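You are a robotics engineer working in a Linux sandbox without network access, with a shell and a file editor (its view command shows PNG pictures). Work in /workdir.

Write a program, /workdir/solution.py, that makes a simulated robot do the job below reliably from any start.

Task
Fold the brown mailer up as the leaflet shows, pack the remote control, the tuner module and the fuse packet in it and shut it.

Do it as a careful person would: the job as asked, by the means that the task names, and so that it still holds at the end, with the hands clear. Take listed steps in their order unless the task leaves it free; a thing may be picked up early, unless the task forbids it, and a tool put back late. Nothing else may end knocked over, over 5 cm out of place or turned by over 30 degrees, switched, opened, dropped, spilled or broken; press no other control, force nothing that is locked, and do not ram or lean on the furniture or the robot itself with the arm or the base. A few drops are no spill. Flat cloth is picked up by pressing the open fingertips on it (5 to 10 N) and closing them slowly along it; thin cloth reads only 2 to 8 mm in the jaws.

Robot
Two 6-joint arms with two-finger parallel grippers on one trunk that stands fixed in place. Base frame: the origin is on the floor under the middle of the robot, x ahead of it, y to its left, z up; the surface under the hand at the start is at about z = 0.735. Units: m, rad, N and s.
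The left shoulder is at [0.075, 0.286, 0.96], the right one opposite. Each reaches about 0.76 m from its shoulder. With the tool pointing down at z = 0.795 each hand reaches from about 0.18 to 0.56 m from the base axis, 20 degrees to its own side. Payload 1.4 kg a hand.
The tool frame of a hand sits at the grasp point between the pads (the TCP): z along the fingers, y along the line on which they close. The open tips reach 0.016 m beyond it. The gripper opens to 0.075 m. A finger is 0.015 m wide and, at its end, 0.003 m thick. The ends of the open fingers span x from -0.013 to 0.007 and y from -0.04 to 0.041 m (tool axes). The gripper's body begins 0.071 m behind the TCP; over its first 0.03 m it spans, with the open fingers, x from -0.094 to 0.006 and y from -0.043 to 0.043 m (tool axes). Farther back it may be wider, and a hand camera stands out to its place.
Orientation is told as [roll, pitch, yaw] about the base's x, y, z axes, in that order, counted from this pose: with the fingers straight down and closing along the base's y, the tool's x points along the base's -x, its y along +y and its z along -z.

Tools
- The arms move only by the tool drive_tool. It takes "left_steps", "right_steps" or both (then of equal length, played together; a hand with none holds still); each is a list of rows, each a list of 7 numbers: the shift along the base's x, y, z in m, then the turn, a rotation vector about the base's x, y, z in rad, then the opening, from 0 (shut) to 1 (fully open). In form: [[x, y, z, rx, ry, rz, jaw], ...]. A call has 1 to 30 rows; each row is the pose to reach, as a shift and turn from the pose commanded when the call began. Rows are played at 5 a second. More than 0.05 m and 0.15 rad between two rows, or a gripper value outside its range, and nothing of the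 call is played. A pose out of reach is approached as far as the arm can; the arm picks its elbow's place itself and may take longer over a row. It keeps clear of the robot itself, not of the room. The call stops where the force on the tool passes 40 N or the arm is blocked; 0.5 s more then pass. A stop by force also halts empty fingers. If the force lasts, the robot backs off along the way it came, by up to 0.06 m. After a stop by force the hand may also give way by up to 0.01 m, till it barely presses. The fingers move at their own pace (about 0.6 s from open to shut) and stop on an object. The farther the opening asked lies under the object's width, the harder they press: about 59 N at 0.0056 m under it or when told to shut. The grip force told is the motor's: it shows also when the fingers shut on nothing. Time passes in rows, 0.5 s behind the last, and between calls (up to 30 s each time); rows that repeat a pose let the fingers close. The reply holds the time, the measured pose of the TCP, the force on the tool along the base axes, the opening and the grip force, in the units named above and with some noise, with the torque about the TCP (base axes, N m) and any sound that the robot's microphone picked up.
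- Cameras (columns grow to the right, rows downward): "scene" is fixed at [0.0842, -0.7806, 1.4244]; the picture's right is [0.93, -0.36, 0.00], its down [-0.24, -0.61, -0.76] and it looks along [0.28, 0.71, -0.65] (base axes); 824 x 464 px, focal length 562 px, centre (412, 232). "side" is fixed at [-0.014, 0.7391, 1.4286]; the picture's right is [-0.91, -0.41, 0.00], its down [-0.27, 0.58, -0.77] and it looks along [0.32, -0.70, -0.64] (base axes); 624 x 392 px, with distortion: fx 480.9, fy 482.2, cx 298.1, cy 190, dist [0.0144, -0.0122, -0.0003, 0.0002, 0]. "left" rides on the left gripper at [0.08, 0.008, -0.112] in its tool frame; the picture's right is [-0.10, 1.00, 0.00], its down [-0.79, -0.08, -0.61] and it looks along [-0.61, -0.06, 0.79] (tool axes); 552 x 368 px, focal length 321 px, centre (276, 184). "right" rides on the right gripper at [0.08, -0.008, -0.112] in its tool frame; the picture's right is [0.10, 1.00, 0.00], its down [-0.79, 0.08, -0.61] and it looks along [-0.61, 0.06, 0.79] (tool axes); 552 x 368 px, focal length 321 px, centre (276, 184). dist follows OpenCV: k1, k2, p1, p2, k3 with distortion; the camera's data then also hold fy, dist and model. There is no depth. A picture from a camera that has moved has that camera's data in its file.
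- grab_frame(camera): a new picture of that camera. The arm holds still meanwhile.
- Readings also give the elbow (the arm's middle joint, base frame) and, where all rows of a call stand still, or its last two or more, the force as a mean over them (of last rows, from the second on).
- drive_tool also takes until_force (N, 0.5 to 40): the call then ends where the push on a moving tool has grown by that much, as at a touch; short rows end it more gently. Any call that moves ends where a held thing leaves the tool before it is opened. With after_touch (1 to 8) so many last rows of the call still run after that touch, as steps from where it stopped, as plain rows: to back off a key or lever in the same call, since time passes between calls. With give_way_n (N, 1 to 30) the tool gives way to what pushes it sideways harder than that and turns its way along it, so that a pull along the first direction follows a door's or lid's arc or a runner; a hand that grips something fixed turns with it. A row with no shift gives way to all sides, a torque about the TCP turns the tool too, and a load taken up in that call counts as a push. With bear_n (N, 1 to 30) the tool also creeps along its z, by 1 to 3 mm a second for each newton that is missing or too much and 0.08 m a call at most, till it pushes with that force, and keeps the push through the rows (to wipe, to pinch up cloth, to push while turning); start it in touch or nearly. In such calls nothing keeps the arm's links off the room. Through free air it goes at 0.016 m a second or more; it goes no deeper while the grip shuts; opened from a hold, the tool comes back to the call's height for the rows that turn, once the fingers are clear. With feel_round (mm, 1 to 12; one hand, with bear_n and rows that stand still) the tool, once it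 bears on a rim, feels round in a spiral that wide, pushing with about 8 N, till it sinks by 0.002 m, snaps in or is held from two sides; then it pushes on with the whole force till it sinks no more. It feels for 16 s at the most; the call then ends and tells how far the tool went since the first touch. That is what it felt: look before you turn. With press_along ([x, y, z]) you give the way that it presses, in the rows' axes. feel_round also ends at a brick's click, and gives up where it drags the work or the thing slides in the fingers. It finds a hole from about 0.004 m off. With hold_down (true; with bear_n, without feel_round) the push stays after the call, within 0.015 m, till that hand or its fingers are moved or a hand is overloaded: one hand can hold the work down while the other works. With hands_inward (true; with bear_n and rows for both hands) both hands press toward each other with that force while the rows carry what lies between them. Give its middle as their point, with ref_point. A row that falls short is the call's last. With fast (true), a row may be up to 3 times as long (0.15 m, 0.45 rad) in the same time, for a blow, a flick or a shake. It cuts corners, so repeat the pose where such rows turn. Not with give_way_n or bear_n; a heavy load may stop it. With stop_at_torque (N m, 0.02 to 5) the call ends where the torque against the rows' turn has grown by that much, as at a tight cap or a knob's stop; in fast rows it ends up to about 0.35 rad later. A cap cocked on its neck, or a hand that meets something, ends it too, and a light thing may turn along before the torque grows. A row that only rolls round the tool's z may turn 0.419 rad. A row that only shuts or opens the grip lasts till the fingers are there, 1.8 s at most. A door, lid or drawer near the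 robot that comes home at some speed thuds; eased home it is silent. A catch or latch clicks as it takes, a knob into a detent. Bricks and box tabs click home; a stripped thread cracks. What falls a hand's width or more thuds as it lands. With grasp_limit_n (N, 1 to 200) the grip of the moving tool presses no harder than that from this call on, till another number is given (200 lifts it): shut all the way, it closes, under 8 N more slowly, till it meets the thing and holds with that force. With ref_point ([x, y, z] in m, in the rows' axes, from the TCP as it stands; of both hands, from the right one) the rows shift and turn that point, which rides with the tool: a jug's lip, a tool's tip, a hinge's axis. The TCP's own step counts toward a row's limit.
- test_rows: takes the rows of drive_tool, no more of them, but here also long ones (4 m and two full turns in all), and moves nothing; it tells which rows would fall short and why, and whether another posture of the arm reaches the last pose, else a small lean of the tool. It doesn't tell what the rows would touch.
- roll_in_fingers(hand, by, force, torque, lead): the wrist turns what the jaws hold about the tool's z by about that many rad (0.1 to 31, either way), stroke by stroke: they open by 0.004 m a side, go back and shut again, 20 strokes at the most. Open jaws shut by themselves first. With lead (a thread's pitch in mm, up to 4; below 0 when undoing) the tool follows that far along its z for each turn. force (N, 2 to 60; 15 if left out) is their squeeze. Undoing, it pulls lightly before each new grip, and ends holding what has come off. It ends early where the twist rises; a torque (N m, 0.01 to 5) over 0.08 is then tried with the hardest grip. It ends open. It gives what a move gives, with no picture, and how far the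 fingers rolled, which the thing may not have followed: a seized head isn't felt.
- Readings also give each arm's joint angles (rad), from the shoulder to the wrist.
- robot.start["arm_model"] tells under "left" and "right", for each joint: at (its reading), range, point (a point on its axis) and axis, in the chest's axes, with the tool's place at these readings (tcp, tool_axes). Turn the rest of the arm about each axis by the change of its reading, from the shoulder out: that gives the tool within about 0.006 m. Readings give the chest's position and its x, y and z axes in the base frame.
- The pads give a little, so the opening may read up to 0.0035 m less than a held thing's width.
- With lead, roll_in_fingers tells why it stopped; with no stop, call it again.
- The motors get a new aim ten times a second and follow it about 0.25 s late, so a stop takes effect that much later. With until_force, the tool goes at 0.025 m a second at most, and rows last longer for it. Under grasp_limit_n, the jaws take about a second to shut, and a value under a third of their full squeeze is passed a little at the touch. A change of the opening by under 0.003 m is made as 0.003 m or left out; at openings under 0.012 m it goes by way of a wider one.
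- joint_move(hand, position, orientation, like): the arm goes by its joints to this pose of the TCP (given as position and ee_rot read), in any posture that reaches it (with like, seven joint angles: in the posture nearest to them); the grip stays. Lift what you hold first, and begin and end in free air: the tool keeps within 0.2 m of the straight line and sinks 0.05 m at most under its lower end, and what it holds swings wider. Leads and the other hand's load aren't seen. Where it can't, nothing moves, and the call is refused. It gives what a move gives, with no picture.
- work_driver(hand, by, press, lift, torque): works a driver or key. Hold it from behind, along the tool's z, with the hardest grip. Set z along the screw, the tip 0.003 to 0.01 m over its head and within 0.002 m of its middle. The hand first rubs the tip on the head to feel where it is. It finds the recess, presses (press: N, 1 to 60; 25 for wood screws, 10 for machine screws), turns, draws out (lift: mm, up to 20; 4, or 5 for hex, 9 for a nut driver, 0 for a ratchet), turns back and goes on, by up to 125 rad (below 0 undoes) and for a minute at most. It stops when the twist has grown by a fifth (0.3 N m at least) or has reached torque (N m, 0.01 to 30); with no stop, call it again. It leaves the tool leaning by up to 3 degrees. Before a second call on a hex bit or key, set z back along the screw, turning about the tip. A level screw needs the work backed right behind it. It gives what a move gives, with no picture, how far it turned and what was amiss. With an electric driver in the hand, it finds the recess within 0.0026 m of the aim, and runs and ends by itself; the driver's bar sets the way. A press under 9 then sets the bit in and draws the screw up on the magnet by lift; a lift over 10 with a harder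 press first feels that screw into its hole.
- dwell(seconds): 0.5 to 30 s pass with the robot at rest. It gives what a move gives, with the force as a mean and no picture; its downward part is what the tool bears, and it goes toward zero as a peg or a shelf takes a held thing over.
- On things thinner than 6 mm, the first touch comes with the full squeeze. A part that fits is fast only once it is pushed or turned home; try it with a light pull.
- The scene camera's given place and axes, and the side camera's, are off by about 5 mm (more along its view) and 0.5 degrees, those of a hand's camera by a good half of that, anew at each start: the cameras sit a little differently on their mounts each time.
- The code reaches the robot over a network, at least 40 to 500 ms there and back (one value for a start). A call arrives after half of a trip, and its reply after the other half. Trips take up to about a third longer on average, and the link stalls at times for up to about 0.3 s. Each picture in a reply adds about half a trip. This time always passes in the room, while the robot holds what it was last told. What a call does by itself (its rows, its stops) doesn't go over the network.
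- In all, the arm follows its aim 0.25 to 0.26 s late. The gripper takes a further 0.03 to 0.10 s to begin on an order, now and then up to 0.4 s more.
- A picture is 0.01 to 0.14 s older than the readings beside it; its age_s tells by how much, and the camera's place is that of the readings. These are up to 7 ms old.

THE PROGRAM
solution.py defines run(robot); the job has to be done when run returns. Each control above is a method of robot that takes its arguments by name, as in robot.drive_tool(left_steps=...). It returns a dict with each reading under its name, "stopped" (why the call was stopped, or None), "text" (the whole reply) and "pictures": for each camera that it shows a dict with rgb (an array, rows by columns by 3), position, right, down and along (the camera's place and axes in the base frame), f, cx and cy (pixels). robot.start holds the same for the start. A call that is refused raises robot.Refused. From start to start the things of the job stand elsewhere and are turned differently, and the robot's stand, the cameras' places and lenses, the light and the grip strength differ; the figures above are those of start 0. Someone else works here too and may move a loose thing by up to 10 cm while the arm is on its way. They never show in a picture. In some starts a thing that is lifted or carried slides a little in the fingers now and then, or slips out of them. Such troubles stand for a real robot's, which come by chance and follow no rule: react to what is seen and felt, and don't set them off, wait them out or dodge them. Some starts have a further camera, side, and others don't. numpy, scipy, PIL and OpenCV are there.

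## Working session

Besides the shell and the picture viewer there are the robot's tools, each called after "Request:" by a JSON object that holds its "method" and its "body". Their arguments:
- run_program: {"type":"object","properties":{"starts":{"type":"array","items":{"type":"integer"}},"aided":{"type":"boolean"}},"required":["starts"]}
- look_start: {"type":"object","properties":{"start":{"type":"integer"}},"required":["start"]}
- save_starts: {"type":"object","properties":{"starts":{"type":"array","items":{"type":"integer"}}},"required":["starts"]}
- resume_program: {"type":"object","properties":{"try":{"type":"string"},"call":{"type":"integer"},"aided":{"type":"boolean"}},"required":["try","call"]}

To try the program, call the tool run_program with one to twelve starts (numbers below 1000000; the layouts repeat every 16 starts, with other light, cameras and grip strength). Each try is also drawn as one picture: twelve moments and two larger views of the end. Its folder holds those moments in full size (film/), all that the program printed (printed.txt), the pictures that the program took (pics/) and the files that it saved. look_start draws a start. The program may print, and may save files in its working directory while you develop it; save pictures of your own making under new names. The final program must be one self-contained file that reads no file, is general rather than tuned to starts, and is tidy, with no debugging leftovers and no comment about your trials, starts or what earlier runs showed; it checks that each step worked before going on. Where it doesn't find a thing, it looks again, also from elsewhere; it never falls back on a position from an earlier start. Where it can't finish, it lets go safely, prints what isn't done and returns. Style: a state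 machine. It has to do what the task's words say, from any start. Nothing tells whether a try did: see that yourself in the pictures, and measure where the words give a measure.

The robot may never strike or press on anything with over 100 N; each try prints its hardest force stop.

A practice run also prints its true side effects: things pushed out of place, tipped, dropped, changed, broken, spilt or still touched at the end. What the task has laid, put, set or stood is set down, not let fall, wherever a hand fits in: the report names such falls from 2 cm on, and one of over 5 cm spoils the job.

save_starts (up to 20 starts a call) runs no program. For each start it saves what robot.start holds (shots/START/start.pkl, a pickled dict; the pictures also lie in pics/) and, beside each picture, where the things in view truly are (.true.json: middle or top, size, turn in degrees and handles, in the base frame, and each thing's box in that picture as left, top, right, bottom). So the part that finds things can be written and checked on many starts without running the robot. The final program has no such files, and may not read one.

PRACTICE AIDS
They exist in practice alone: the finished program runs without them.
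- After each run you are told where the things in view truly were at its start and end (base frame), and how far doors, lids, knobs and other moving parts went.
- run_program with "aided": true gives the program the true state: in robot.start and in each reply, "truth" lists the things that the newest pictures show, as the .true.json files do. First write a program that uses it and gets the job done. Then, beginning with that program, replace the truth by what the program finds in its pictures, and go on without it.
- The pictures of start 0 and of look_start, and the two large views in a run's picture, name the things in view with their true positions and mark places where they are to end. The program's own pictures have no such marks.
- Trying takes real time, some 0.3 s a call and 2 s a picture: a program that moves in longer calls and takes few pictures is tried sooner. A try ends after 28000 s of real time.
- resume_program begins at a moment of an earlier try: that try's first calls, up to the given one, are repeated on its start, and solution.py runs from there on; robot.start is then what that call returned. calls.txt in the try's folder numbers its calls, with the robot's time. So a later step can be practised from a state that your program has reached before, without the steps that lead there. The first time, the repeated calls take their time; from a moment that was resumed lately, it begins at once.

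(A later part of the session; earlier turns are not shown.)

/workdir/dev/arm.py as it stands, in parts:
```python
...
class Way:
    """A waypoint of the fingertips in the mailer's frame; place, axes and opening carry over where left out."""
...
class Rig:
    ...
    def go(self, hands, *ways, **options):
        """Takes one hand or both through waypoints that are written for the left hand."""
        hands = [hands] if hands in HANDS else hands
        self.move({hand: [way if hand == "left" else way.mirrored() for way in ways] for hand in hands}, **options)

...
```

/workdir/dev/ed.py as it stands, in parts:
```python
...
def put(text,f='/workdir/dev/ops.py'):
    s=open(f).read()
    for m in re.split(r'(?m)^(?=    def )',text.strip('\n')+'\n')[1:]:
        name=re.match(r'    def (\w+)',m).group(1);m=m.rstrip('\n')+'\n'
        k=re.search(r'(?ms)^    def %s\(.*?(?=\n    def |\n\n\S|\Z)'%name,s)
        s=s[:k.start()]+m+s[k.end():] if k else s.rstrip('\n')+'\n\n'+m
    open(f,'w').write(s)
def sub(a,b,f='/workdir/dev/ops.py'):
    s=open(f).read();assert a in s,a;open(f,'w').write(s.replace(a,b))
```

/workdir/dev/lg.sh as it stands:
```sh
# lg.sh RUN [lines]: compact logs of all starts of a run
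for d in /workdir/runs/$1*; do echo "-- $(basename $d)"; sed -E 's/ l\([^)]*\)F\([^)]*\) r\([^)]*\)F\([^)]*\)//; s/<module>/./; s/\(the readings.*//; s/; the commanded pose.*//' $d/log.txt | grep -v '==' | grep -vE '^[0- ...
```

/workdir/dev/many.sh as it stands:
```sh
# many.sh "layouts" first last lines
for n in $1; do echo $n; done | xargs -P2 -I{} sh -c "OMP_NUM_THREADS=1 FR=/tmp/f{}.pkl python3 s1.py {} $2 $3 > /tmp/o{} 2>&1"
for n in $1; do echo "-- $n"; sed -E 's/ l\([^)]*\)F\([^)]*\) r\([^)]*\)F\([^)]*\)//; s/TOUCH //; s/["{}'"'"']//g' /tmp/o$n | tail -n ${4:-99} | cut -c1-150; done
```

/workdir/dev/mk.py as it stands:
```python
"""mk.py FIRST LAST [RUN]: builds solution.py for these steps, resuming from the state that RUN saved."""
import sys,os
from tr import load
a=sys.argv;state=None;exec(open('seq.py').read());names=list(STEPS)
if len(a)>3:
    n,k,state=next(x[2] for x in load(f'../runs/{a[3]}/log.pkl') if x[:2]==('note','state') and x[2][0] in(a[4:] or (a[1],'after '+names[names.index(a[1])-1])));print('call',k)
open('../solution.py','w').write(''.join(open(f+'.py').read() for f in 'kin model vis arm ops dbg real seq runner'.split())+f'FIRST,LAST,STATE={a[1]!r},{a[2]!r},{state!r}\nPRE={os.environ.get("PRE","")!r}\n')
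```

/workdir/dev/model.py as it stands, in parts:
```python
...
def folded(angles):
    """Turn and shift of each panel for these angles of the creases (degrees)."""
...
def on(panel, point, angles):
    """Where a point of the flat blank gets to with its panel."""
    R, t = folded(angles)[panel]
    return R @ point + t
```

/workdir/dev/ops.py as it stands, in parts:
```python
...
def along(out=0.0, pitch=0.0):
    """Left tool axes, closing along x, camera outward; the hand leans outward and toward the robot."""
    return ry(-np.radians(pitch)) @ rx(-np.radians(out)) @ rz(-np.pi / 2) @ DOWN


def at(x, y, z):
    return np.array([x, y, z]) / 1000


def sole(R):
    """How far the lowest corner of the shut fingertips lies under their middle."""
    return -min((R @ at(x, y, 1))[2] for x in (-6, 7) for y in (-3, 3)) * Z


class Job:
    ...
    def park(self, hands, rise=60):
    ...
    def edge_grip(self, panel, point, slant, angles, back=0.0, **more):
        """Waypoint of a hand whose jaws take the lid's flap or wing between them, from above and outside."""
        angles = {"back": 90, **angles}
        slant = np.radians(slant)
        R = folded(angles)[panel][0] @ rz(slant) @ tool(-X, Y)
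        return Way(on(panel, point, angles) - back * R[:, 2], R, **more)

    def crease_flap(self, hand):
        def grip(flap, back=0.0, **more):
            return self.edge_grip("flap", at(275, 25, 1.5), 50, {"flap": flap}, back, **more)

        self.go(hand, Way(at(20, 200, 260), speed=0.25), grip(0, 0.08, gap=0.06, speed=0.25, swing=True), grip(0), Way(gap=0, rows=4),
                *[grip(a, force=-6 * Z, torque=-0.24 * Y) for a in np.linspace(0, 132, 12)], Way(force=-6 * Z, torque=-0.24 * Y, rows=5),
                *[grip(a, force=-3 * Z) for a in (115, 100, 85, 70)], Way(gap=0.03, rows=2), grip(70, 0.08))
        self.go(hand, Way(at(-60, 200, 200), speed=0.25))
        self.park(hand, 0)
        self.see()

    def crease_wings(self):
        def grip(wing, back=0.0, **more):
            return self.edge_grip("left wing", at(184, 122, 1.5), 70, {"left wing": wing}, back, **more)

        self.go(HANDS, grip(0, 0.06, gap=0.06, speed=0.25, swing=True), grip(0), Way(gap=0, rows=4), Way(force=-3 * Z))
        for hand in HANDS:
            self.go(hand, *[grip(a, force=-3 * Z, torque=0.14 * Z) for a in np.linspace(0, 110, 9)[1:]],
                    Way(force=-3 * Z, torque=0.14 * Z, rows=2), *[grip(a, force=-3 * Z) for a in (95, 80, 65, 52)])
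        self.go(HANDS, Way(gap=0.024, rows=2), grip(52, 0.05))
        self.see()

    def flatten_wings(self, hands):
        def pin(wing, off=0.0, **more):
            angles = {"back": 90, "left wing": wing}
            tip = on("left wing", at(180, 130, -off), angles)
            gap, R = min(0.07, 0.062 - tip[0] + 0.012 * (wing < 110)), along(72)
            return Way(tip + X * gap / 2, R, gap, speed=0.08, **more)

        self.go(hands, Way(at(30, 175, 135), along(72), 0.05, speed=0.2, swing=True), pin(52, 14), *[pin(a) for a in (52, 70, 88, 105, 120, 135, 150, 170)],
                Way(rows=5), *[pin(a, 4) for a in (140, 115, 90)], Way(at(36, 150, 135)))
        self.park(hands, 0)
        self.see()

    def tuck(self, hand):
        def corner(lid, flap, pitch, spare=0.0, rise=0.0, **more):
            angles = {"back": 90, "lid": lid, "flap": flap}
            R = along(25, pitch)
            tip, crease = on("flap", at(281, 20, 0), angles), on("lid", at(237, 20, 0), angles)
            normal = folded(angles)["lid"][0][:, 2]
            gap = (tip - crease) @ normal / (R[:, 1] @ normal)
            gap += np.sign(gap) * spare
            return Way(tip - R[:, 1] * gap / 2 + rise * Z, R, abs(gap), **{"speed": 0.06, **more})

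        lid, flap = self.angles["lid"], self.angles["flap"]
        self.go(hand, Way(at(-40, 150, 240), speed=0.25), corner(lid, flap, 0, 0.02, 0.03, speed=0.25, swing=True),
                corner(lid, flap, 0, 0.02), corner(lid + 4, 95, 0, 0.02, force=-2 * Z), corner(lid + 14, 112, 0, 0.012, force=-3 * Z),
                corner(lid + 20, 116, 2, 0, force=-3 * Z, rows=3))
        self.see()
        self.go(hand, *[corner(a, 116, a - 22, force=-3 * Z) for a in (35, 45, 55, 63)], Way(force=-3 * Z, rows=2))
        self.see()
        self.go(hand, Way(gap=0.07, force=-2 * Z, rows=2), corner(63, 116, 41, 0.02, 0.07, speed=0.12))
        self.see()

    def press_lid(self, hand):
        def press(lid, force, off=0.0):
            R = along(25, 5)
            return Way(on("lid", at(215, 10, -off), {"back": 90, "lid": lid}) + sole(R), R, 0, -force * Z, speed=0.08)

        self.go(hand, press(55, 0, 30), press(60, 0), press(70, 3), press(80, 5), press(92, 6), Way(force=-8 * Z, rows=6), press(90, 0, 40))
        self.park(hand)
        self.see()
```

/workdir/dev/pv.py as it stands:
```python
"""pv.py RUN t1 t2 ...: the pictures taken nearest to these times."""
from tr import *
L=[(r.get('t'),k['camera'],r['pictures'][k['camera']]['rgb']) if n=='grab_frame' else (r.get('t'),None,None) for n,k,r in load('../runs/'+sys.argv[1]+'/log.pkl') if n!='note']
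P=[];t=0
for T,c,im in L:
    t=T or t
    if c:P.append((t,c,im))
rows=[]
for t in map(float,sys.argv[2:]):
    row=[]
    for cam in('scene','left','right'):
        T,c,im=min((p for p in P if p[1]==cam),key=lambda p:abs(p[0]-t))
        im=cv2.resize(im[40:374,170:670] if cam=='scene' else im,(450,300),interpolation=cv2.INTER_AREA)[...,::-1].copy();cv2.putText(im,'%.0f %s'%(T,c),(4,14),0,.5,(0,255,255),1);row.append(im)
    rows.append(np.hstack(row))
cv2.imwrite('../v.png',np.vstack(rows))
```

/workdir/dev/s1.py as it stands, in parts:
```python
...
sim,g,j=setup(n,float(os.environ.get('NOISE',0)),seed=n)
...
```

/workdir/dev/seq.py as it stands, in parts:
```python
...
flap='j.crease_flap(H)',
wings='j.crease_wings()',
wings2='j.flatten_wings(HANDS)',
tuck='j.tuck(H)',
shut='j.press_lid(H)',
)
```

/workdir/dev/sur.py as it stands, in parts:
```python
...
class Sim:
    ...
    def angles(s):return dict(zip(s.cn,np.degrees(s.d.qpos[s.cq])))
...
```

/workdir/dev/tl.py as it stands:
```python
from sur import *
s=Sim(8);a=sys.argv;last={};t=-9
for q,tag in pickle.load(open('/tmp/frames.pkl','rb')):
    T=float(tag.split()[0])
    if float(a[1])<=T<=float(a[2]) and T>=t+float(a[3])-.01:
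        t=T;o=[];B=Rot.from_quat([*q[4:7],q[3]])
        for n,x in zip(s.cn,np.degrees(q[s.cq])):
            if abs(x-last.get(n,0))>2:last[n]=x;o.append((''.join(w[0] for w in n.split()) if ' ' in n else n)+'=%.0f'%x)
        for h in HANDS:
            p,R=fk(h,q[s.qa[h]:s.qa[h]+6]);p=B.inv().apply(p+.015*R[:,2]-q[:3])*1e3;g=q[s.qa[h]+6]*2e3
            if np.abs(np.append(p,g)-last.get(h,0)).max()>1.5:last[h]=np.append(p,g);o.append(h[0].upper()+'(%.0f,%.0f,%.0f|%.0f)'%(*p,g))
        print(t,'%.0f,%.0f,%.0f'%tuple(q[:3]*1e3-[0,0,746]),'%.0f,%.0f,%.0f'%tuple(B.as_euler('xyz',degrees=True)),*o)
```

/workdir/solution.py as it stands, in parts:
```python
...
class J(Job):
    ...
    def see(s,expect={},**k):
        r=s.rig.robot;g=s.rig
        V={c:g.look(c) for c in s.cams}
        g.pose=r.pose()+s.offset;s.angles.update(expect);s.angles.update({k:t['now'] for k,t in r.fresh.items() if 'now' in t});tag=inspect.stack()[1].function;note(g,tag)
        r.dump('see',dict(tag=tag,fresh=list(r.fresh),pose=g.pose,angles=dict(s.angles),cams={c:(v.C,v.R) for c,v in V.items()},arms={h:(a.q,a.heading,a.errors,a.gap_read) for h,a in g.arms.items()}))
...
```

View /workdir/start0/pics/000_scene.png

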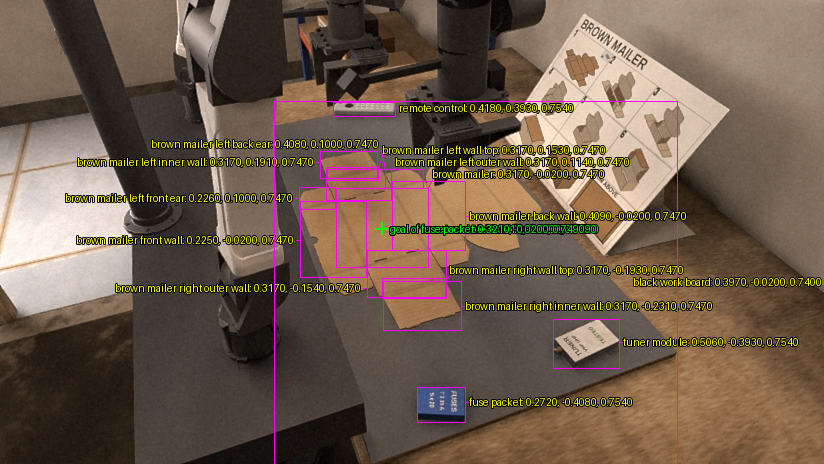

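```bash
cd /workdir/dev; cat ed.py; cat > /tmp/e.py <<'EOF'
from ed import *
put('''
    def crease_flap(self, hand):
        def grip(flap, back=0.0, **more):
            return self.edge_grip("flap", at(270, 35, 1.5), 50, {"flap": flap}, back, **more)

        load = {"force": (1, 0, -5), "torque": -0.24 * Y}
        self.go(hand, Way(at(20, 200, 260), speed=0.25), grip(0, 0.08, gap=0.06, speed=0.25, swing=True), grip(0), Way(gap=0, rows=4),
                *[grip(a, **load) for a in np.linspace(0, 74, 8)], Way(rows=3, **load),
                *[grip(a, force=-3 * Z) for a in (60, 48, 36)], Way(gap=0.03, rows=2), grip(36, 0.07))
        self.see()

    def flatten_flap(self, hand):
        def pin(flap, off=0.0, force=0.0):
            tip = on("flap", at(283, 25, -off), {"back": 90, "flap": flap})
            gap, R = min(0.07, 0.062 - tip[0] + 0.014 * (flap < 110)), along(40)
            return Way(tip + X * gap / 2 + sole(R), R, gap, -force * Z, speed=0.08)

        start = self.angles["flap"]
        self.go(hand, Way(pin(start).p + at(5, 30, 45), along(40), 0.04, speed=0.2, swing=True), pin(start, 6),
                *[pin(a, 0, 4) for a in (*np.linspace(start, 105, 5)[1:], 120, 135, 150, 165, 176)], Way(force=-3 * Z, rows=20))
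        self.go(hand, *[pin(a, 4) for a in (150, 125, 100)], Way(at(40, 60, 230)))
        self.go(hand, Way(at(-40, 200, 220), speed=0.25))
        self.park(hand, 0)
        self.see()
''')
sub("wings='j.crease","flap2='j.flatten_flap(H)',\nwings='j.crease",'seq.py')
EOF
PYTHONPATH=. python3 /tmp/e.py; sh many.sh "8" flap shut 40
```

```text
"""put('name', text): replaces a method in ops.py, or adds it at the end."""
import re
def put(text,f='/workdir/dev/ops.py'):
    s=open(f).read()
    for m in re.split(r'(?m)^(?=    def )',text.strip('\n')+'\n')[1:]:
        name=re.match(r'    def (\w+)',m).group(1);m=m.rstrip('\n')+'\n'
        k=re.search(r'(?ms)^    def %s\(.*?(?=\n    def |\n\n\S|\Z)'%name,s)
        s=s[:k.start()]+m+s[k.end():] if k else s.rstrip('\n')+'\n\n'+m
    open(f,'w').write(s)
def sub(a,b,f='/workdir/dev/ops.py'):
    s=open(f).read();assert a in s,a;open(f,'w').write(s.replace(a,b))
-- 8
336 crease_flap (380,3,-0) -0 flap=33
354 flatten_flap (380,2,-0) -0 flap=98
374 crease_wings (373,8,-0) -3 lw=51 rw=51
387 flatten_wings (374,9,-0) -3 lw=88 rw=88
393 tuck (374,9,-0) -3 flap=114
396 tuck (374,9,-0) -3 lid=32 flap=133
398 tuck (372,9,16) -3 lid=10 flap=100
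407 press_lid (398,62,64) 50 lid=-29 flap=108
```

```bash
cd /workdir/dev; python3 - <<'EOF'
from ed import *
sub("""150, 170)],
                Way(rows=5)""","""150, 165, 176)],
                Way(rows=20)""")
EOF
sh many.sh "8" wings2 wings2 40; PRE="r.verbose=1;g.chunk=15" python3 mk.py pack wings2 026_start8
```

```text
-- 8
391 flatten_wings (374,9,-0) -3 lw=99 rw=98
call 203
```

Request:
{"method": "resume_program", "body": {"try": "026_start8", "call": 203, "aided": true}}

```text
start 8: the program ran to its end; ended at 467 s after 60 calls; force stops 0; side effects: none; picture: runs/027_start8/film.png
truly, at the start (base frame, m): brown mailer middle [0.36, 0.005, 0.747], turned -90.0 degrees; remote control middle [0.419, 0.387, 0.754], turned -159.0 degrees; brown mailer inside top [0.364, 0.005, 0.749], turned -90.0 degrees; tuner module middle [0.575, -0.282, 0.754], turned 179.0 degrees; fuse packet middle [0.358, -0.346, 0.754], turned -142.0 degrees; brown mailer left front ear middle [0.269, 0.124, 0.747], turned to -0.0 degrees (shut 90.0, open 0.0); brown mailer right front ear middle [0.271, -0.116, 0.747], turned to -0.0 degrees (shut 90.0, open 0.0); brown mailer right wall top middle [0.362, -0.168, 0.747], turned to -0.0 degrees (shut 90.0, open 0.0); brown mailer right outer wall middle [0.361, -0.129, 0.747], turned to 0.0 degrees (shut 90.0, open 0.0); brown mailer right inner wall middle [0.362, -0.206, 0.747], turned to -0.0 degrees (shut 90.0, open 0.0); brown mailer front wall middle [0.269, 0.004, 0.747], turned to 0.0 degrees (shut 90.0, open 0.0); brown mailer left outer wall middle [0.359, 0.139, 0.747], turned to 0.0 degrees (shut 90.0, open 0.0); brown mailer left wall top middle [0.359, 0.178, 0.747], turned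 to -0.0 degrees (shut 90.0, open 0.0); brown mailer left inner wall middle [0.359, 0.216, 0.747], turned to -0.0 degrees (shut 90.0, open 0.0); brown mailer right back ear middle [0.452, -0.115, 0.747], turned to 0.0 degrees (shut 90.0, open 0.0); brown mailer left back ear middle [0.45, 0.125, 0.747], turned to 0.0 degrees (shut 90.0, open 0.0)
truly, at the end (base frame, m): brown mailer middle [0.403, 0.032, 0.747], turned -93.0 degrees; brown mailer inside top [0.407, 0.032, 0.749], turned -93.0 degrees; tuner module middle [0.408, 0.025, 0.773], turned 177.0 degrees; fuse packet middle [0.412, 0.029, 0.789], turned -4.0 degrees; brown mailer left lid wing middle [0.441, 0.135, 0.871], turned to 46.1 degrees (shut 90.0, open 0.0); brown mailer right lid wing middle [0.432, -0.078, 0.871], turned to 35.5 degrees (shut 90.0, open 0.0); brown mailer left wall top middle [0.408, 0.127, 0.819], turned to 88.2 degrees (shut 90.0, open 0.0); brown mailer right wall top middle [0.397, -0.063, 0.819], turned to 87.7 degrees (shut 90.0, open 0.0); brown mailer left front ear middle [0.377, 0.129, 0.782], turned to 89.5 degrees (shut 90.0, open 0.0); brown mailer left outer wall middle [0.408, 0.131, 0.783], turned to 89.6 degrees (shut 90.0, open 0.0); brown mailer left inner wall middle [0.408, 0.123, 0.784], turned to 91.3 degrees (shut 90.0, open 0.0); brown mailer left back ear middle [0.439, 0.125, 0.782], turned to 89.5 degrees (shut 90.0, open 0.0); brown mailer tuck flap middle [0.417, 0.031, 0.919], turned to 100.5 degrees (shut 90.0, open 0.0); brown mailer right outer wall middle [0.397, -0.066, 0.783], turned to 89.6 degrees (shut 90.0, open 0.0); brown mailer right inner wall middle [0.397, -0.059, 0.784], turned to 91.7 degrees (shut 90.0, open 0.0); brown mailer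 right front ear middle [0.366, -0.061, 0.782], turned to 89.5 degrees (shut 90.0, open 0.0)
truly, parts that move: brown mailer left front ear turns from 90 (shut) to 0 (open) degrees: -0 at the start, -0 to 90 on the way, 89.5 at the end; brown mailer right front ear turns from 90 (shut) to 0 (open) degrees: -0 at the start, -0 to 90 on the way, 89.5 at the end; brown mailer right wall top turns from 90 (shut) to 0 (open) degrees: -0 at the start, -0 to 89.9 on the way, 87.7 at the end; brown mailer right outer wall turns from 90 (shut) to 0 (open) degrees: 0 at the start, 0 to 90.4 on the way, 89.6 at the end; brown mailer right inner wall turns from 90 (shut) to 0 (open) degrees: -0 at the start, -0 to 122.8 on the way, 91.7 at the end; brown mailer front wall turns from 90 (shut) to 0 (open) degrees: 0 at the start, 0 to 89.5 on the way, 89.2 at the end; brown mailer left outer wall turns from 90 (shut) to 0 (open) degrees: 0 at the start, 0 to 90.4 on the way, 89.6 at the end; brown mailer left wall top turns from 90 (shut) to 0 (open) degrees: -0 at the start, -0 to 91.5 on the way, 88.2 at the end
```

```bash
cd /workdir/dev; sh lg.sh 027 | awk 'NF>3 || /pack|crease|flatten/' | cut -c1-150
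```

```text
347     lfe=90 rfe=90 rt=89 ro=90 ri=90 front=90 lo=90 lt=90 li=90 rbe=90 lbe=90 back=90 l(-1,1,1)75 r(-3,0,-0)40
365 pack (413,9,0) 2 
385 pack (412,9,0) 2 
410 pack (412,9,0) 2 
419     lid=4 flap=39 l(1,-0,3)2 r(-3,0,-1)48
425     lid=2 flap=34 l(2,-2,0)30 r(-3,1,1)48
425 crease_flap (410,9,0) 1 
429     lid=20 flap=69 l(-2,1,9)65 r(-3,-0,0)48
433     lid=4 flap=171 l(-3,-1,2)10 r(-2,-0,0)48
438     flap=101 l(0,-1,-1)65 r(-2,-0,-0)48
443 flatten_flap (410,9,0) 1 
450     lid=-0 l(2,1,0)2 r(3,-0,-0)2
454     lw=88 rw=6 l(-7,4,6)2 r(6,-1,1)2
457     lw=43 lid=2 l(-4,-1,3)2 r(3,-2,2)2
461     lw=59 rw=87 l(3,0,2)2 r(-6,-3,5)2
464     lw=62 rw=39 l(2,1,3)2 r(-2,2,4)2
466     lw=46 rw=36 l(1,-0,-0)24 r(0,0,-2)24
466 crease_wings (403,32,0) -3 
466 TROUBLE Trouble('the left hand does not reach [0.434 0.215 0.881]') ['flatten_wings', 'go', 'move', 'stretch', 'joints']
466 run (403,32,0) -3 
```

```bash
cd /workdir/dev; python3 pv.py 027_start8 410 443 466; python3 - <<'EOF'
from tr import *
for n,k,r in load('../runs/027_start8/log.pkl'):
    if n=='drive_tool' and (r['t']>409 and r['t']<420 or 360<r['t']<370 or 380<r['t']<390):
        print(r['t'],[(t['name'][:6],t['centre'],t['yaw']) for t in r['truth'] if 'mailer ' not in t['name']])
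for n,k,r in load('../runs/027_start8/log.pkl'):
    if n=='drive_tool' and r['t']<411: print('%.0f'%r['t'],r['left_finger_gap'],r['left_gripper_force'],r['right_finger_gap'],r['right_gripper_force'],end=' | ')
EOF
```

```text
361.5 [('brown ', [0.413, 0.009, 0.747], -88.0), ('remote', [0.42, 0.01, 0.757], -178.0), ('tuner ', [0.576, -0.282, 0.754], 179.0), ('fuse p', [0.358, -0.346, 0.754], -142.0)]
364.9 [('brown ', [0.413, 0.009, 0.747], -88.0), ('remote', [0.42, 0.01, 0.757], -178.0), ('tuner ', [0.576, -0.282, 0.754], 179.0), ('fuse p', [0.358, -0.346, 0.754], -142.0)]
366.8 [('brown ', [0.413, 0.009, 0.747], -88.0), ('remote', [0.42, 0.01, 0.757], -178.0), ('tuner ', [0.576, -0.282, 0.754], 179.0), ('fuse p', [0.358, -0.346, 0.754], -142.0)]
380.4 [('brown ', [0.412, 0.009, 0.747], -88.0), ('remote', [0.42, 0.01, 0.757], -178.0), ('tuner ', [0.415, 0.001, 0.773], -178.0), ('fuse p', [0.358, -0.346, 0.754], -142.0), ('black ', [0.441, 0.005, 0.74], -90.0)]
382.0 [('brown ', [0.412, 0.009, 0.747], -88.0), ('remote', [0.42, 0.01, 0.757], -178.0), ('tuner ', [0.415, 0.001, 0.773], -178.0), ('fuse p', [0.358, -0.346, 0.754], -142.0)]
385.3 [('brown ', [0.412, 0.009, 0.747], -88.0), ('remote', [0.42, 0.01, 0.757], -178.0), ('tuner ', [0.415, 0.001, 0.773], -178.0), ('fuse p', [0.358, -0.346, 0.754], -142.0)]
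387.1 [('brown ', [0.412, 0.009, 0.747], -88.0), ('remote', [0.42, 0.01, 0.757], -178.0), ('tuner ', [0.415, 0.001, 0.773], -178.0), ('fuse p', [0.358, -0.346, 0.754], -142.0)]
410.4 [('brown ', [0.412, 0.009, 0.747], -88.0), ('remote', [0.42, 0.01, 0.757], -178.0), ('tuner ', [0.415, 0.0, 0.773], -178.0), ('fuse p', [0.417, 0.005, 0.789], 2.0)]
414.7 [('brown ', [0.412, 0.009, 0.747], -88.0), ('tuner ', [0.415, 0.0, 0.773], -178.0), ('fuse p', [0.417, 0.005, 0.789], 2.0)]
419.3 [('brown ', [0.41, 0.009, 0.748], -88.0), ('tuner ', [0.414, 0.001, 0.774], -178.0), ('fuse p', [0.416, 0.006, 0.79], 2.0)]
347 0.0747 0.0 0.0403 0.1 | 351 0.0412 47.4 0.0403 0.2 | 353 0.0412 47.0 0.0403 0.1 | 356 0.0412 47.4 0.0403 0.0 | 360 0.0502 0.1 0.0403 0.0 | 362 0.0502 0.2 0.0403 0.3 | 365 0.0502 0.1 0.0403 0.0 | 367 0.0502 0.1 0.0746 0.1 | 371 0.0502 0.1 0.0465 59.8 | 373 0.0502 0.0 0.0465 59.2 | 377 0.0502 0.0 0.0461 56.3 | 380 0.0502 0.0 0.054 0.1 | 382 0.0502 0.2 0.054 0.0 | 385 0.0502 0.0 0.054 0.2 | 387 0.0502 0.0 0.0747 0.1 | 391 0.0502 0.1 0.0747 0.2 | 395 0.0502 0.1 0.039 47.1 | 398 0.0502 0.0 0.039 46.4 | 402 0.0502 0.0 0.039 46.9 | 406 0.0502 0.1 0.048 0.1 | 407 0.0502 0.0 0.048 0.0 | 410 0.0502 0.0 0.048 0.1 | 
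```

View /workdir/v.png

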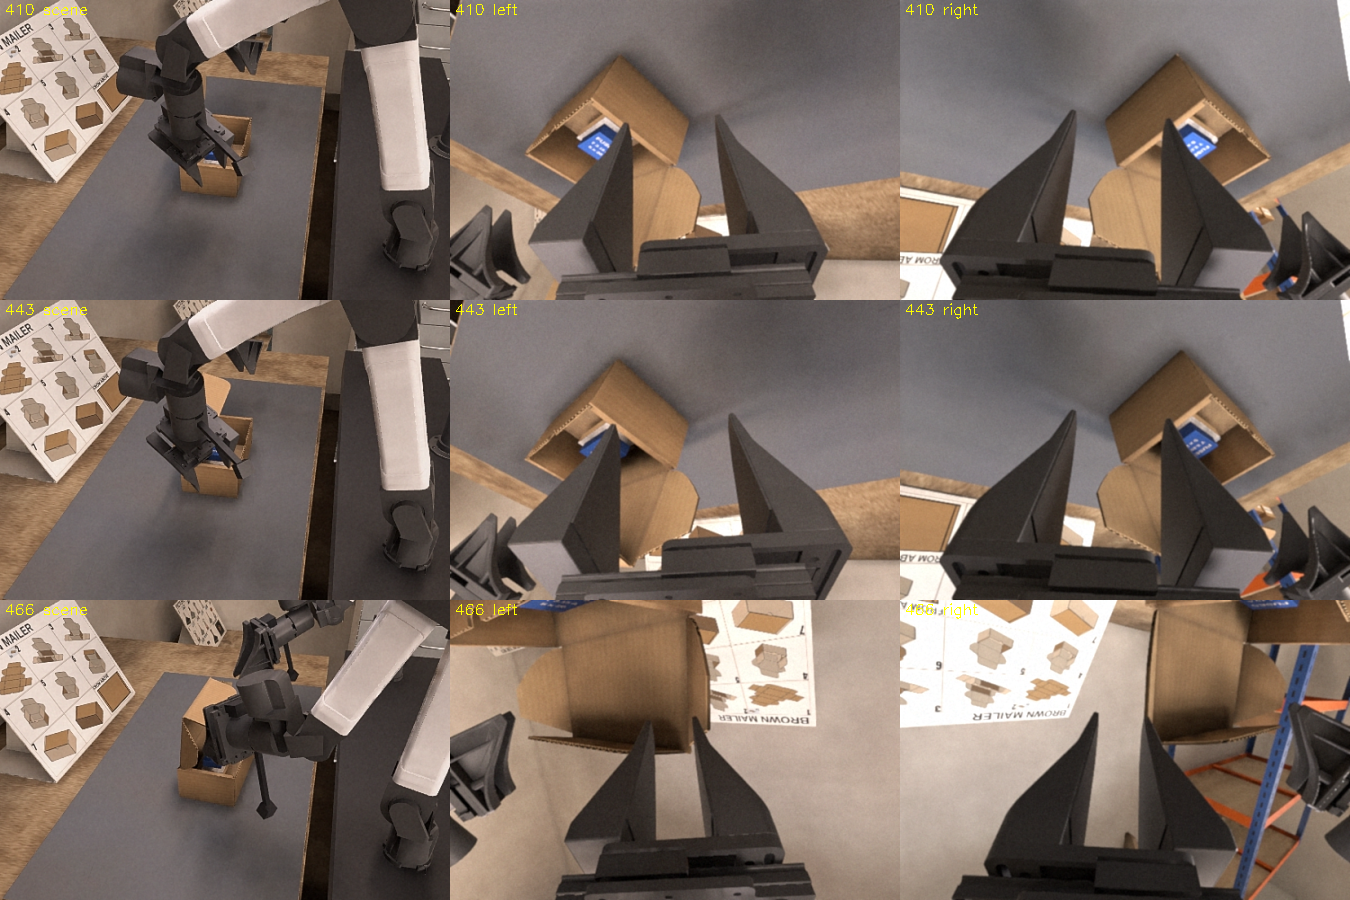

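```bash
cd /workdir/dev; cat > /tmp/e.py <<'EOF'
from ed import *
put('''
    def flatten_wings(self, hands):
        def pin(wing, off=0.0):
            tip = on("left wing", at(180, 130, -off), {"back": 90, "left wing": wing})
            gap, R = min(0.07, 0.062 - tip[0] + 0.012 * (wing < 110)), along(np.interp(wing, (60, 150), (58, 72)))
            return Way(tip + X * gap / 2, R, gap, speed=0.08)

        start = min(self.angles[hand + " wing"] for hand in hands)
        self.go(hands, Way(at(38, 170, 145), along(55), 0.03, speed=0.2, swing=True), pin(start, 14),
                *[pin(a) for a in (*np.linspace(start, 105, 5), 120, 135, 150, 165, 176)], Way(rows=15))
        self.go(hands, *[pin(a, 4) for a in (140, 115, 90)], Way(at(30, 150, 145)))
        self.park(hands, 0)
        self.see()
''')
EOF
PYTHONPATH=. python3 /tmp/e.py; sh many.sh "8" wings2 shut 40; cp /tmp/f8.pkl /tmp/frames.pkl; python3 tl.py 392 402 .4
```

```text
-- 8
390 flatten_wings (373,7,-0) -3 lw=99 rw=99
395 tuck (373,7,-0) -3 flap=114
398 tuck (374,7,10) -3 lid=59 flap=110
401 tuck (373,7,8) -3 lid=20 flap=104
410 !  flap/left palm
410 press_lid (421,106,114) -6 lid=68 flap=62 lw=88
392.0 373,7,-0 0,0,-3 front=88 back=88 flap=98 lfe=91 lbe=91 lw=99 lo=90 lt=90 li=90 rfe=91 rbe=91 rw=99 ro=90 rt=90 ri=90 L(7,95,226|63) R(-33,-200,126|61)
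392.4 373,7,-0 0,0,-3 L(30,55,215|65)
392.8 373,7,-0 0,0,-3 L(44,16,204|65)
393.2 373,7,-0 0,0,-3 L(42,17,182|65)
393.6 373,7,-0 -0,0,-3 flap=110 L(32,21,166|62)
394.0 373,7,-0 -0,0,-3 L(31,21,163|62)
394.4 373,7,-0 -0,0,-3 lid=3 flap=113 L(29,21,161|62)
394.8 373,7,-0 0,0,-3 back=90 L(25,21,160|62)
395.2 373,7,-0 -0,0,-3
395.6 373,7,-0 -0,0,-3
396.0 373,7,-0 0,0,-3 lid=5 flap=115 L(20,21,157|62)
396.4 373,7,-0 0,0,-3 lid=14 L(6,21,150|62)
396.8 373,7,0 -0,0,-3 lid=28 L(-4,21,140|62)
397.2 374,7,8 0,8,-3 back=88 lid=50 flap=110 L(-28,21,112|62) R(-49,-200,113|61)
397.6 374,7,10 -0,10,-3 lid=59 L(-33,21,98|62) R(-54,-200,109|61)
398.0 374,7,10 -0,10,-3
398.4 374,7,10 -0,10,-3
398.8 374,7,10 -0,10,-3
399.2 374,7,-0 -0,0,-3 lid=52 flap=99 L(-21,23,96|70) R(-34,-199,126|61)
399.6 374,7,-0 0,-0,-3 lid=40 L(-22,23,121|68)
400.0 374,7,4 0,-4,-3 lid=25 flap=102 L(-8,22,153|66) R(-24,-199,124|61)
400.4 373,7,8 0,-8,-3 lid=20 L(0,22,159|66) R(-17,-200,122|61)
400.8 373,7,8 0,-8,-3
401.2 373,7,8 0,-8,-3 L(3,22,161|66)
401.6 372,8,0 0,0,-2 lid=27 flap=92 L(-14,22,157|66) R(-36,-200,126|61)
402.0 371,7,15 0,15,-0 lid=37 flap=84 L(-30,22,145|66) R(-68,-197,98|61)
```

```bash
cd /workdir/dev; cat > /tmp/e.py <<'EOF'
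from ed import *
put('''
    def tuck(self, hand):
        """Takes the lid's end between the fingertips, so that one bends the flap in while the other leads the lid down."""
        def corner(lid, flap, pitch, force, spare=0.0):
            angles, R = {"back": 90, "lid": lid, "flap": flap}, along(32, pitch)
            tip, crease = on("flap", at(275, 20, 0), angles), on("lid", at(237, 20, 0), angles)
            normal = folded(angles)["lid"][0][:, 2]
            gap = (crease - tip) @ normal / (R[:, 1] @ normal) + spare
            return Way(tip + R[:, 1] * gap / 2 + sole(along(32)), R, gap, -force * Z, speed=0.06)

        def press(lid, force, off=0.0):
            R = along(32)
            return Way(on("lid", at(208, 20, -off), {"back": 90, "lid": lid}) - 0.03 * X + sole(R), R, 0.06, -force * Z, speed=0.06)

        lid, flap = self.angles["lid"], self.angles["flap"]
        first = corner(lid, flap, 0, 0, 0.016)
        self.go(hand, Way(at(-40, 170, 220), speed=0.25), Way(first.p + at(0, 30, 45), first.R, first.gap, speed=0.25, swing=True),
                Way(first.p + at(4, 0, 4)), *[corner(lid + 6, a, 0, 4, 0.012) for a in np.linspace(flap, 108, 5)[1:]],
                corner(lid + 6, 117, 0, 4, 0.006), corner(lid + 8, 117, 0, 4), corner(lid + 8, 117, 0, 4))
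        self.see()
        self.go(hand, *[corner(a, 117, 0.6 * a, 3.5) for a in (20, 30, 40, 48)])
        self.see()
        self.go(hand, *[corner(a, 117, 0.6 * a, 3) for a in (56, 63, 69)])
        self.see()
        self.go(hand, press(69, 3), press(80, 5), press(91, 8), Way(force=-10 * Z, rows=10))
        self.see()
        self.go(hand, press(90, 0), press(90, 0, 50))
        self.park(hand)
        self.see()
''')
sub("shut='j.press_lid(H)',\n","",'seq.py')
EOF
PYTHONPATH=. python3 /tmp/e.py; sh many.sh "8" tuck tuck 40; cp /tmp/f8.pkl /tmp/frames.pkl; python3 tl.py 392 412 .6
```

```text
-- 8
395 tuck (373,7,-0) -3 back=91 lid=11 flap=115
398 tuck (373,7,-0) -3 lid=53
400 tuck (373,7,-0) -3 back=88 lid=78 flap=107
405 tuck (372,8,-0) -3 lid=95 flap=94
411 tuck (372,8,-0) -3 lid=56 flap=98
392.0 373,7,-0 0,0,-3 front=88 back=88 flap=98 lfe=91 lbe=91 lw=99 lo=90 lt=90 li=90 rfe=91 rbe=91 rw=99 ro=90 rt=90 ri=90 L(12,109,223|57) R(-32,-200,127|61)
392.6 373,7,-0 0,0,-3 L(44,52,225|55)
393.2 373,7,-0 0,0,-3 L(49,22,183|54)
393.8 373,7,-0 -0,0,-3 lid=3 flap=115 L(33,24,164|51)
394.4 373,7,-0 -0,-0,-3 lid=9 L(30,24,163|43)
395.0 373,7,-0 -0,0,-3 back=91 L(20,24,162|38)
395.6 373,7,-0 -0,0,-3
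396.2 373,7,-0 -0,0,-3 lid=17 L(11,24,158|38)
396.8 373,7,-0 0,0,-3 lid=30 L(-7,24,146|38)
397.4 373,7,-0 -0,0,-3 lid=47 L(-24,24,122|38)
398.0 373,7,-0 -0,-0,-3 lid=53 L(-28,24,114|38)
398.6 373,7,-0 -0,0,-3
399.2 373,7,-0 -0,0,-3 lid=73 flap=106 L(-37,25,87|41)
399.8 373,7,-0 -0,-0,-3 back=88 lid=78 L(-35,25,82|41)
400.4 373,7,-0 -0,-0,-3 lid=76 flap=108 L(-33,25,83|44)
401.0 372,8,-0 -0,-0,-3 back=90 lid=72 flap=102 L(-39,25,89|50)
401.6 372,8,-0 -0,0,-3 L(-47,25,97|60)
402.2 372,8,-0 -0,-0,-3 lid=87 flap=97 L(-55,26,80|60)
402.8 372,8,-0 -0,-0,-3 back=88 lid=95 flap=94 L(-52,27,74|60)
403.4 372,8,-0 -0,-0,-3
404.0 372,8,-0 -0,-0,-3
404.6 372,8,-0 -0,-0,-3
405.2 372,8,-0 -0,-0,-3
405.8 372,8,-0 -0,-0,-3
406.4 372,8,-0 0,-0,-3 lid=75 flap=99 L(-49,22,102|60)
407.0 372,8,-0 0,0,-3 lid=60 flap=102 L(-51,23,128|60)
407.6 372,8,-0 0,0,-3
408.2 372,8,-0 0,0,-3
408.8 372,8,-0 0,0,-3 lid=56 flap=98 L(-54,32,174|60)
409.4 372,8,-0 0,0,-3 L(-45,71,169|60)
410.0 372,8,-0 0,0,-3 L(-30,142,145|60)
410.6 372,8,-0 0,0,-3 L(-33,204,126|60)
```

```bash
cd /workdir/dev; python3 - <<'EOF'
from ed import *
sub("flap2='j.flatten_flap(H)'","flap2='j.go(H,Way(at(-40,200,220),speed=.25));j.park(H,0);j.see()'",'seq.py')
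EOF
sh many.sh "8" flap2 tuck 40; cp /tmp/f8.pkl /tmp/frames.pkl; python3 tl.py 378 400 .6
```

```text
-- 8
342 <module> (380,3,-0) -0 
362 crease_wings (376,3,-0) -1 lw=54 rw=54
378 flatten_wings (377,2,-0) -1 lw=99 rw=99
384 tuck (377,2,-0) -1 back=91 lid=9 flap=115
386 tuck (377,2,-0) -1 back=89 lid=58 flap=106
388 tuck (377,2,-0) -1 lid=79
393 tuck (373,4,-0) 0 lid=95 flap=85
399 tuck (373,4,-0) 0 
378.0 377,2,-0 0,0,-1 front=88 back=88 flap=33 lfe=91 lbe=91 lw=99 lo=90 lt=90 li=90 rfe=91 rbe=91 rw=99 ro=90 rt=90 ri=90 L(-35,201,129|61) R(-30,-199,128|61)
378.6 377,2,-0 0,0,-1 L(-40,171,219|59)
379.2 377,2,-0 0,0,-1 L(-8,139,234|50)
379.8 377,2,-0 0,0,-1 L(35,86,252|40)
380.4 377,2,-0 0,0,-1 L(54,40,247|37)
381.0 377,2,-0 -0,-0,-1 lid=5 flap=49 L(51,20,209|41)
381.6 377,2,-0 -0,-0,-1 back=91 lid=8 flap=75 L(31,20,190|50)
382.2 377,2,-0 -0,-0,-1 flap=104 L(31,20,173|50)
382.8 377,2,-0 -0,0,-1 flap=115 L(23,20,164|37)
383.4 377,2,-0 -0,0,-1
384.0 377,2,-0 -0,0,-1
384.6 377,2,-0 -0,0,-1 lid=19 L(7,21,158|37)
385.2 377,2,-0 -0,0,-1 lid=33 L(-12,20,141|38)
385.8 377,2,-0 -0,0,-1 back=89 lid=58 flap=106 L(-30,21,115|38)
386.4 377,2,-0 -0,0,-1
387.0 377,2,-0 -0,0,-1 lid=64 flap=102 L(-34,21,107|39)
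387.6 377,2,-0 0,-0,-1 lid=79 flap=105 L(-36,22,84|41)
388.2 377,2,-0 -0,-0,-1
388.8 377,2,0 -0,-0,-1 L(-34,22,83|44)
389.4 373,4,-0 -0,-0,0 lid=77 flap=98 L(-40,26,90|54) R(-30,-201,128|61)
390.0 373,4,-0 -0,-0,0 L(-45,25,97|60)
390.6 373,4,-0 -0,-0,0 lid=95 flap=85 L(-49,26,74|60)
391.2 373,4,-0 -0,-0,0
391.8 373,4,-0 -0,-0,0
392.4 373,4,-0 -0,-0,0
393.0 373,4,-0 -0,-0,0
393.6 373,4,-0 -0,-0,0
394.2 373,4,-0 0,0,0 L(-51,23,79|60)
394.8 373,4,-0 0,0,0 L(-51,23,112|60)
395.4 373,4,-0 0,0,0 L(-51,23,129|60)
396.0 373,4,-0 0,0,0
396.6 373,4,-0 0,0,0 L(-54,24,135|60)
397.2 373,4,-0 0,0,0 L(-53,43,185|60)
397.8 373,4,-0 0,0,0 L(-35,100,159|60)
398.4 373,4,-0 0,0,0 L(-29,170,136|60)
399.0 373,4,-0 0,0,0 L(-33,204,126|60)
```

```bash
cd /workdir/dev; python3 - <<'EOF'
from ed import *
sub("corner(lid + 6, 117, 0, 4, 0.006), corner(lid + 8, 117, 0, 4), corner(lid + 8, 117, 0, 4))","corner(lid + 6, 118, 0, 5, 0.006), corner(lid + 8, 120, 0, 5), corner(lid + 8, 120, 0, 5))")
sub("corner(a, 117, 0.6 * a, 3.5)","corner(a, 120, 0.6 * a, 3.5, -0.002)")
sub("corner(a, 117, 0.6 * a, 3) for a in (56, 63, 69)","corner(a, 120, 0.6 * a, 2.5, -0.003) for a in (54, 60, 65)")
EOF
PRE="r.verbose=1;g.chunk=8" python3 mk.py flap2 tuck 027_start8
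```

```text
call 241
```

Request:
{"method": "resume_program", "body": {"try": "027_start8", "call": 241, "aided": true}}

```text
start 8: the program ran to its end; ended at 507 s after 61 calls; force stops 0; side effects: none; picture: runs/028_start8/film.png
truly, at the start (base frame, m): brown mailer middle [0.36, 0.005, 0.747], turned -90.0 degrees; remote control middle [0.419, 0.387, 0.754], turned -159.0 degrees; brown mailer inside top [0.364, 0.005, 0.749], turned -90.0 degrees; tuner module middle [0.575, -0.282, 0.754], turned 179.0 degrees; fuse packet middle [0.358, -0.346, 0.754], turned -142.0 degrees; brown mailer left front ear middle [0.269, 0.124, 0.747], turned to -0.0 degrees (shut 90.0, open 0.0); brown mailer right front ear middle [0.271, -0.116, 0.747], turned to -0.0 degrees (shut 90.0, open 0.0); brown mailer right wall top middle [0.362, -0.168, 0.747], turned to -0.0 degrees (shut 90.0, open 0.0); brown mailer right outer wall middle [0.361, -0.129, 0.747], turned to 0.0 degrees (shut 90.0, open 0.0); brown mailer right inner wall middle [0.362, -0.206, 0.747], turned to -0.0 degrees (shut 90.0, open 0.0); brown mailer front wall middle [0.269, 0.004, 0.747], turned to 0.0 degrees (shut 90.0, open 0.0); brown mailer left outer wall middle [0.359, 0.139, 0.747], turned to 0.0 degrees (shut 90.0, open 0.0); brown mailer left wall top middle [0.359, 0.178, 0.747], turned to -0.0 degrees (shut 90.0, open 0.0); brown mailer left inner wall middle [0.359, 0.216, 0.747], turned to -0.0 degrees (shut 90.0, open 0.0); brown mailer right back ear middle [0.452, -0.115, 0.747], turned to 0.0 degrees (shut 90.0, open 0.0); brown mailer left back ear middle [0.45, 0.125, 0.747], turned to 0.0 degrees (shut 90.0, open 0.0)
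truly, at the end (base frame, m): brown mailer middle [0.426, 0.006, 0.747], turned -93.0 degrees; brown mailer inside top [0.43, 0.006, 0.749], turned -93.0 degrees; tuner module middle [0.428, -0.003, 0.773], turned 176.0 degrees; fuse packet middle [0.431, 0.0, 0.789], turned -4.0 degrees; brown mailer right wall top middle [0.421, -0.089, 0.819], turned to 87.6 degrees (shut 90.0, open 0.0); brown mailer left wall top middle [0.432, 0.101, 0.819], turned to 88.0 degrees (shut 90.0, open 0.0); brown mailer right lid wing middle [0.417, -0.077, 0.828], turned to 98.7 degrees (shut 90.0, open 0.0); brown mailer left lid wing middle [0.427, 0.089, 0.829], turned to 99.2 degrees (shut 90.0, open 0.0); brown mailer right outer wall middle [0.42, -0.092, 0.783], turned to 89.6 degrees (shut 90.0, open 0.0); brown mailer left outer wall middle [0.432, 0.104, 0.783], turned to 89.6 degrees (shut 90.0, open 0.0); brown mailer right inner wall middle [0.421, -0.085, 0.784], turned to 91.8 degrees (shut 90.0, open 0.0); brown mailer left inner wall middle [0.431, 0.097, 0.784], turned to 91.4 degrees (shut 90.0, open 0.0); brown mailer tuck flap middle [0.36, 0.01, 0.884], turned to 29.5 degrees (shut 90.0, open 0.0); brown mailer lid middle [0.436, 0.005, 0.85], turned to 54.0 degrees (shut 90.0, open 0.0); brown mailer front wall middle [0.37, 0.009, 0.783], turned to 90.7 degrees (shut 90.0, open 0.0); brown mailer back wall middle [0.482, 0.003, 0.783], turned to 91.0 degrees (shut 90.0, open 0.0)
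truly, parts that move: brown mailer left front ear turns from 90 (shut) to 0 (open) degrees: -0 at the start, -0 to -0 on the way, -0 at the end; brown mailer right front ear turns from 90 (shut) to 0 (open) degrees: -0 at the start, -0 to -0 on the way, -0 at the end; brown mailer right wall top turns from 90 (shut) to 0 (open) degrees: -0 at the start, -0 to 89.2 on the way, 87.6 at the end; brown mailer right outer wall turns from 90 (shut) to 0 (open) degrees: 0 at the start, 0 to 89.6 on the way, 89.6 at the end; brown mailer right inner wall turns from 90 (shut) to 0 (open) degrees: -0 at the start, -0 to 91.8 on the way, 91.8 at the end; brown mailer front wall turns from 90 (shut) to 0 (open) degrees: 0 at the start, 0 to 90.7 on the way, 90.7 at the end; brown mailer left outer wall turns from 90 (shut) to 0 (open) degrees: 0 at the start, 0 to 89.6 on the way, 89.6 at the end; brown mailer left wall top turns from 90 (shut) to 0 (open) degrees: -0 at the start, -0 to 89.6 on the way, 88 at the end
```

```bash
cd /workdir/dev; sh lg.sh 028 | awk 'NF>3 || /pack|crease|flatten|tuck/' | cut -c1-150
```

```text
427     lfe=90 rfe=90 rt=89 ro=90 ri=90 front=89 lo=90 lt=90 li=90 rbe=90 lbe=90 back=90 flap=34 l(2,1,0)30 r(-2,0,0)48
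442     lw=49 l(-0,-1,2)2 r(2,0,2)2
444     lw=103 l(2,-1,2)2 r(2,-1,4)2
446     lw=79 l(-1,2,2)2 r(2,-0,2)2
448     lw=51 l(-3,1,3)2 r(3,1,2)2
450     rw=49 l(-2,1,3)2 r(-0,-0,4)2
453     rw=103 l(-2,0,2)2 r(-1,1,5)2
455     rw=79 l(-2,2,6)2 r(1,0,0)2
457     rw=52 l(-2,0,5)2 r(-2,-0,3)2
458 crease_wings (405,9,0) 2 
464     lw=67 rw=68 l(3,2,-1)56 r(3,-1,-0)55
466     lw=170 rw=170 l(-3,2,0)9 r(-4,-1,1)10
473     lw=100 rw=99 l(-0,-0,-2)61 r(0,-0,-2)60
478 flatten_wings (407,7,0) 2 
483     lid=7 flap=40 l(3,-2,2)40 r(2,0,-0)60
486     lid=40 flap=65 l(-1,-2,6)36 r(3,1,-0)60
487 tuck (407,7,0) 2 
490     lid=74 flap=45 l(-1,-2,1)33 r(3,0,-1)60
491     lid=77 l(0,-2,0)36 r(2,1,0)60
491 tuck (417,8,0) -1 
493     lid=86 l(-3,1,6)36 r(2,-0,1)60
493 tuck (426,6,0) -3 
496     lid=80 flap=35 l(0,0,2)60 r(2,1,1)60
498     lid=88 flap=25 l(-2,2,16)60 r(2,-0,0)60
500 tuck (426,6,0) -3 
502     lid=62 flap=29 l(-0,1,-1)60 r(1,-0,-1)60
505     lid=54 l(0,0,0)60 r(2,-0,-0)60
507 tuck (426,6,0) -3 
```

```bash
cd /workdir/dev; cat > /tmp/e.py <<'EOF'
from ed import *
put('''
    def tuck(self, hand):
        """Takes the lid's end between the fingertips, so that one bends the flap in while the other leads the lid down."""
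        def corner(lid, flap, pitch, force, spare=0.0, spot=283):
            angles, R = {"back": 90, "lid": lid, "flap": flap}, along(32, pitch)
            tip, crease = on("flap", at(spot, 20, 0), angles), on("lid", at(237, 20, 0), angles)
            normal = folded(angles)["lid"][0][:, 2]
            gap = (tip - crease) @ normal / -(R[:, 1] @ normal) + spare
            return Way(tip + R[:, 1] * gap / 2 + sole(along(32)), R, gap, force * (0.15 * (pitch == 0) * X - Z), speed=0.06)

        def press(lid, force, off=0.0):
            R = along(32)
            return Way(on("lid", at(208, 20, -off), {"back": 90, "lid": lid}) - 0.03 * X + sole(R), R, 0.06, -force * Z, speed=0.06)

        lid, flap = self.angles["lid"], self.angles["flap"]
        first = corner(lid, flap, 0, 0, 0.016, 288)
        self.go(hand, Way(at(-40, 170, 220), speed=0.25), Way(first.p + at(0, 30, 45), first.R, first.gap, speed=0.25, swing=True),
                Way(first.p + at(4, 0, 4)),
                *[corner(lid + 3, a, 0, min(5, (a - flap) / 8), 0.014, 288) for a in np.linspace(flap, 108, 7)[1:]],
                corner(lid + 5, 116, 0, 5, 0.006, 285), corner(lid + 8, 119, 0, 5), corner(lid + 8, 119, 0, 5))
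        self.see()
        self.go(hand, *[corner(a, 119, 0.6 * a, 3.5, -0.002) for a in (20, 30, 40, 46)])
        self.see()
        self.go(hand, *[corner(a, 119, 0.6 * a, 2.5, -0.003) for a in (54, 60, 64)])
        self.see()
        self.go(hand, press(69, 3), press(80, 5), press(91, 8), Way(force=-10 * Z, rows=10))
        self.see()
        self.go(hand, press(90, 0), press(90, 0, 50))
        self.park(hand)
        self.see()
''')
EOF
PYTHONPATH=. python3 /tmp/e.py; sh many.sh "8" tuck tuck 40; PRE="r.verbose=1;g.chunk=5" python3 mk.py tuck tuck 028_start8
```

```text
-- 8
383 !  flap/left palm
383 tuck (376,3,-0) -2 flap=31
386 !  flap/left palm
386 tuck (376,2,-0) -2 back=91 lid=15 flap=45
388 !  flap/left palm
388 tuck (376,2,-0) -2 back=88 lid=21 flap=59
393 !  flap/left palm
393 tuck (376,2,8) -2 lid=96 flap=-52
399 tuck (375,2,-0) -2 lid=56 flap=-24
call 274
```

```bash
cd /workdir/dev; cp /tmp/f8.pkl /tmp/frames.pkl; python3 tl.py 379 384 .4
```

```text
379.0 377,2,-0 0,0,-1 front=88 back=88 flap=33 lfe=91 lbe=91 lw=99 lo=90 lt=90 li=90 rfe=91 rbe=91 rw=99 ro=90 rt=90 ri=90 L(-32,161,231|58) R(-30,-199,128|61)
379.4 377,2,-0 0,0,-1 L(1,130,242|54)
379.8 377,2,-0 0,0,-1 L(27,95,257|49)
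380.2 377,2,-0 0,0,-1 L(48,57,270|44)
380.6 377,2,-0 0,0,-1 L(52,35,248|44)
381.0 377,2,-0 0,0,-1 L(50,20,218|48)
381.4 377,2,-0 0,0,-1 L(36,23,209|58)
381.8 377,2,-0 -0,0,-1 L(31,29,178|66)
382.2 377,2,-0 -0,0,-1 lid=-2 flap=38 L(37,30,163|65)
382.6 376,3,-0 -0,0,-2 lid=0 flap=30 L(45,28,168|43) R(-27,-200,128|61)
383.0 376,3,-0 -0,0,-2
383.4 376,3,-0 -0,0,-2
383.8 376,3,-0 -0,0,-2
```

```bash
cd /workdir/dev; python3 - <<'EOF'
from ed import *
sub("Way(first.p + at(0, 30, 45), first.R","Way(first.p + at(14, 30, 45), first.R")
sub("Way(first.p + at(4, 0, 4)),","Way(first.p + at(12, 0, 2)),")
EOF
sh many.sh "8" tuck tuck 40; PRE="r.verbose=1;g.chunk=5" python3 mk.py tuck tuck 028_start8
```

```text
-- 8
384 tuck (377,2,-0) -1 back=91 lid=9 flap=115
386 tuck (377,2,-0) -1 back=89 lid=57 flap=110
388 tuck (377,2,-0) -1 lid=78 flap=105
393 tuck (375,3,-0) -1 lid=95 flap=85
399 tuck (375,3,-0) -1 
call 274
```

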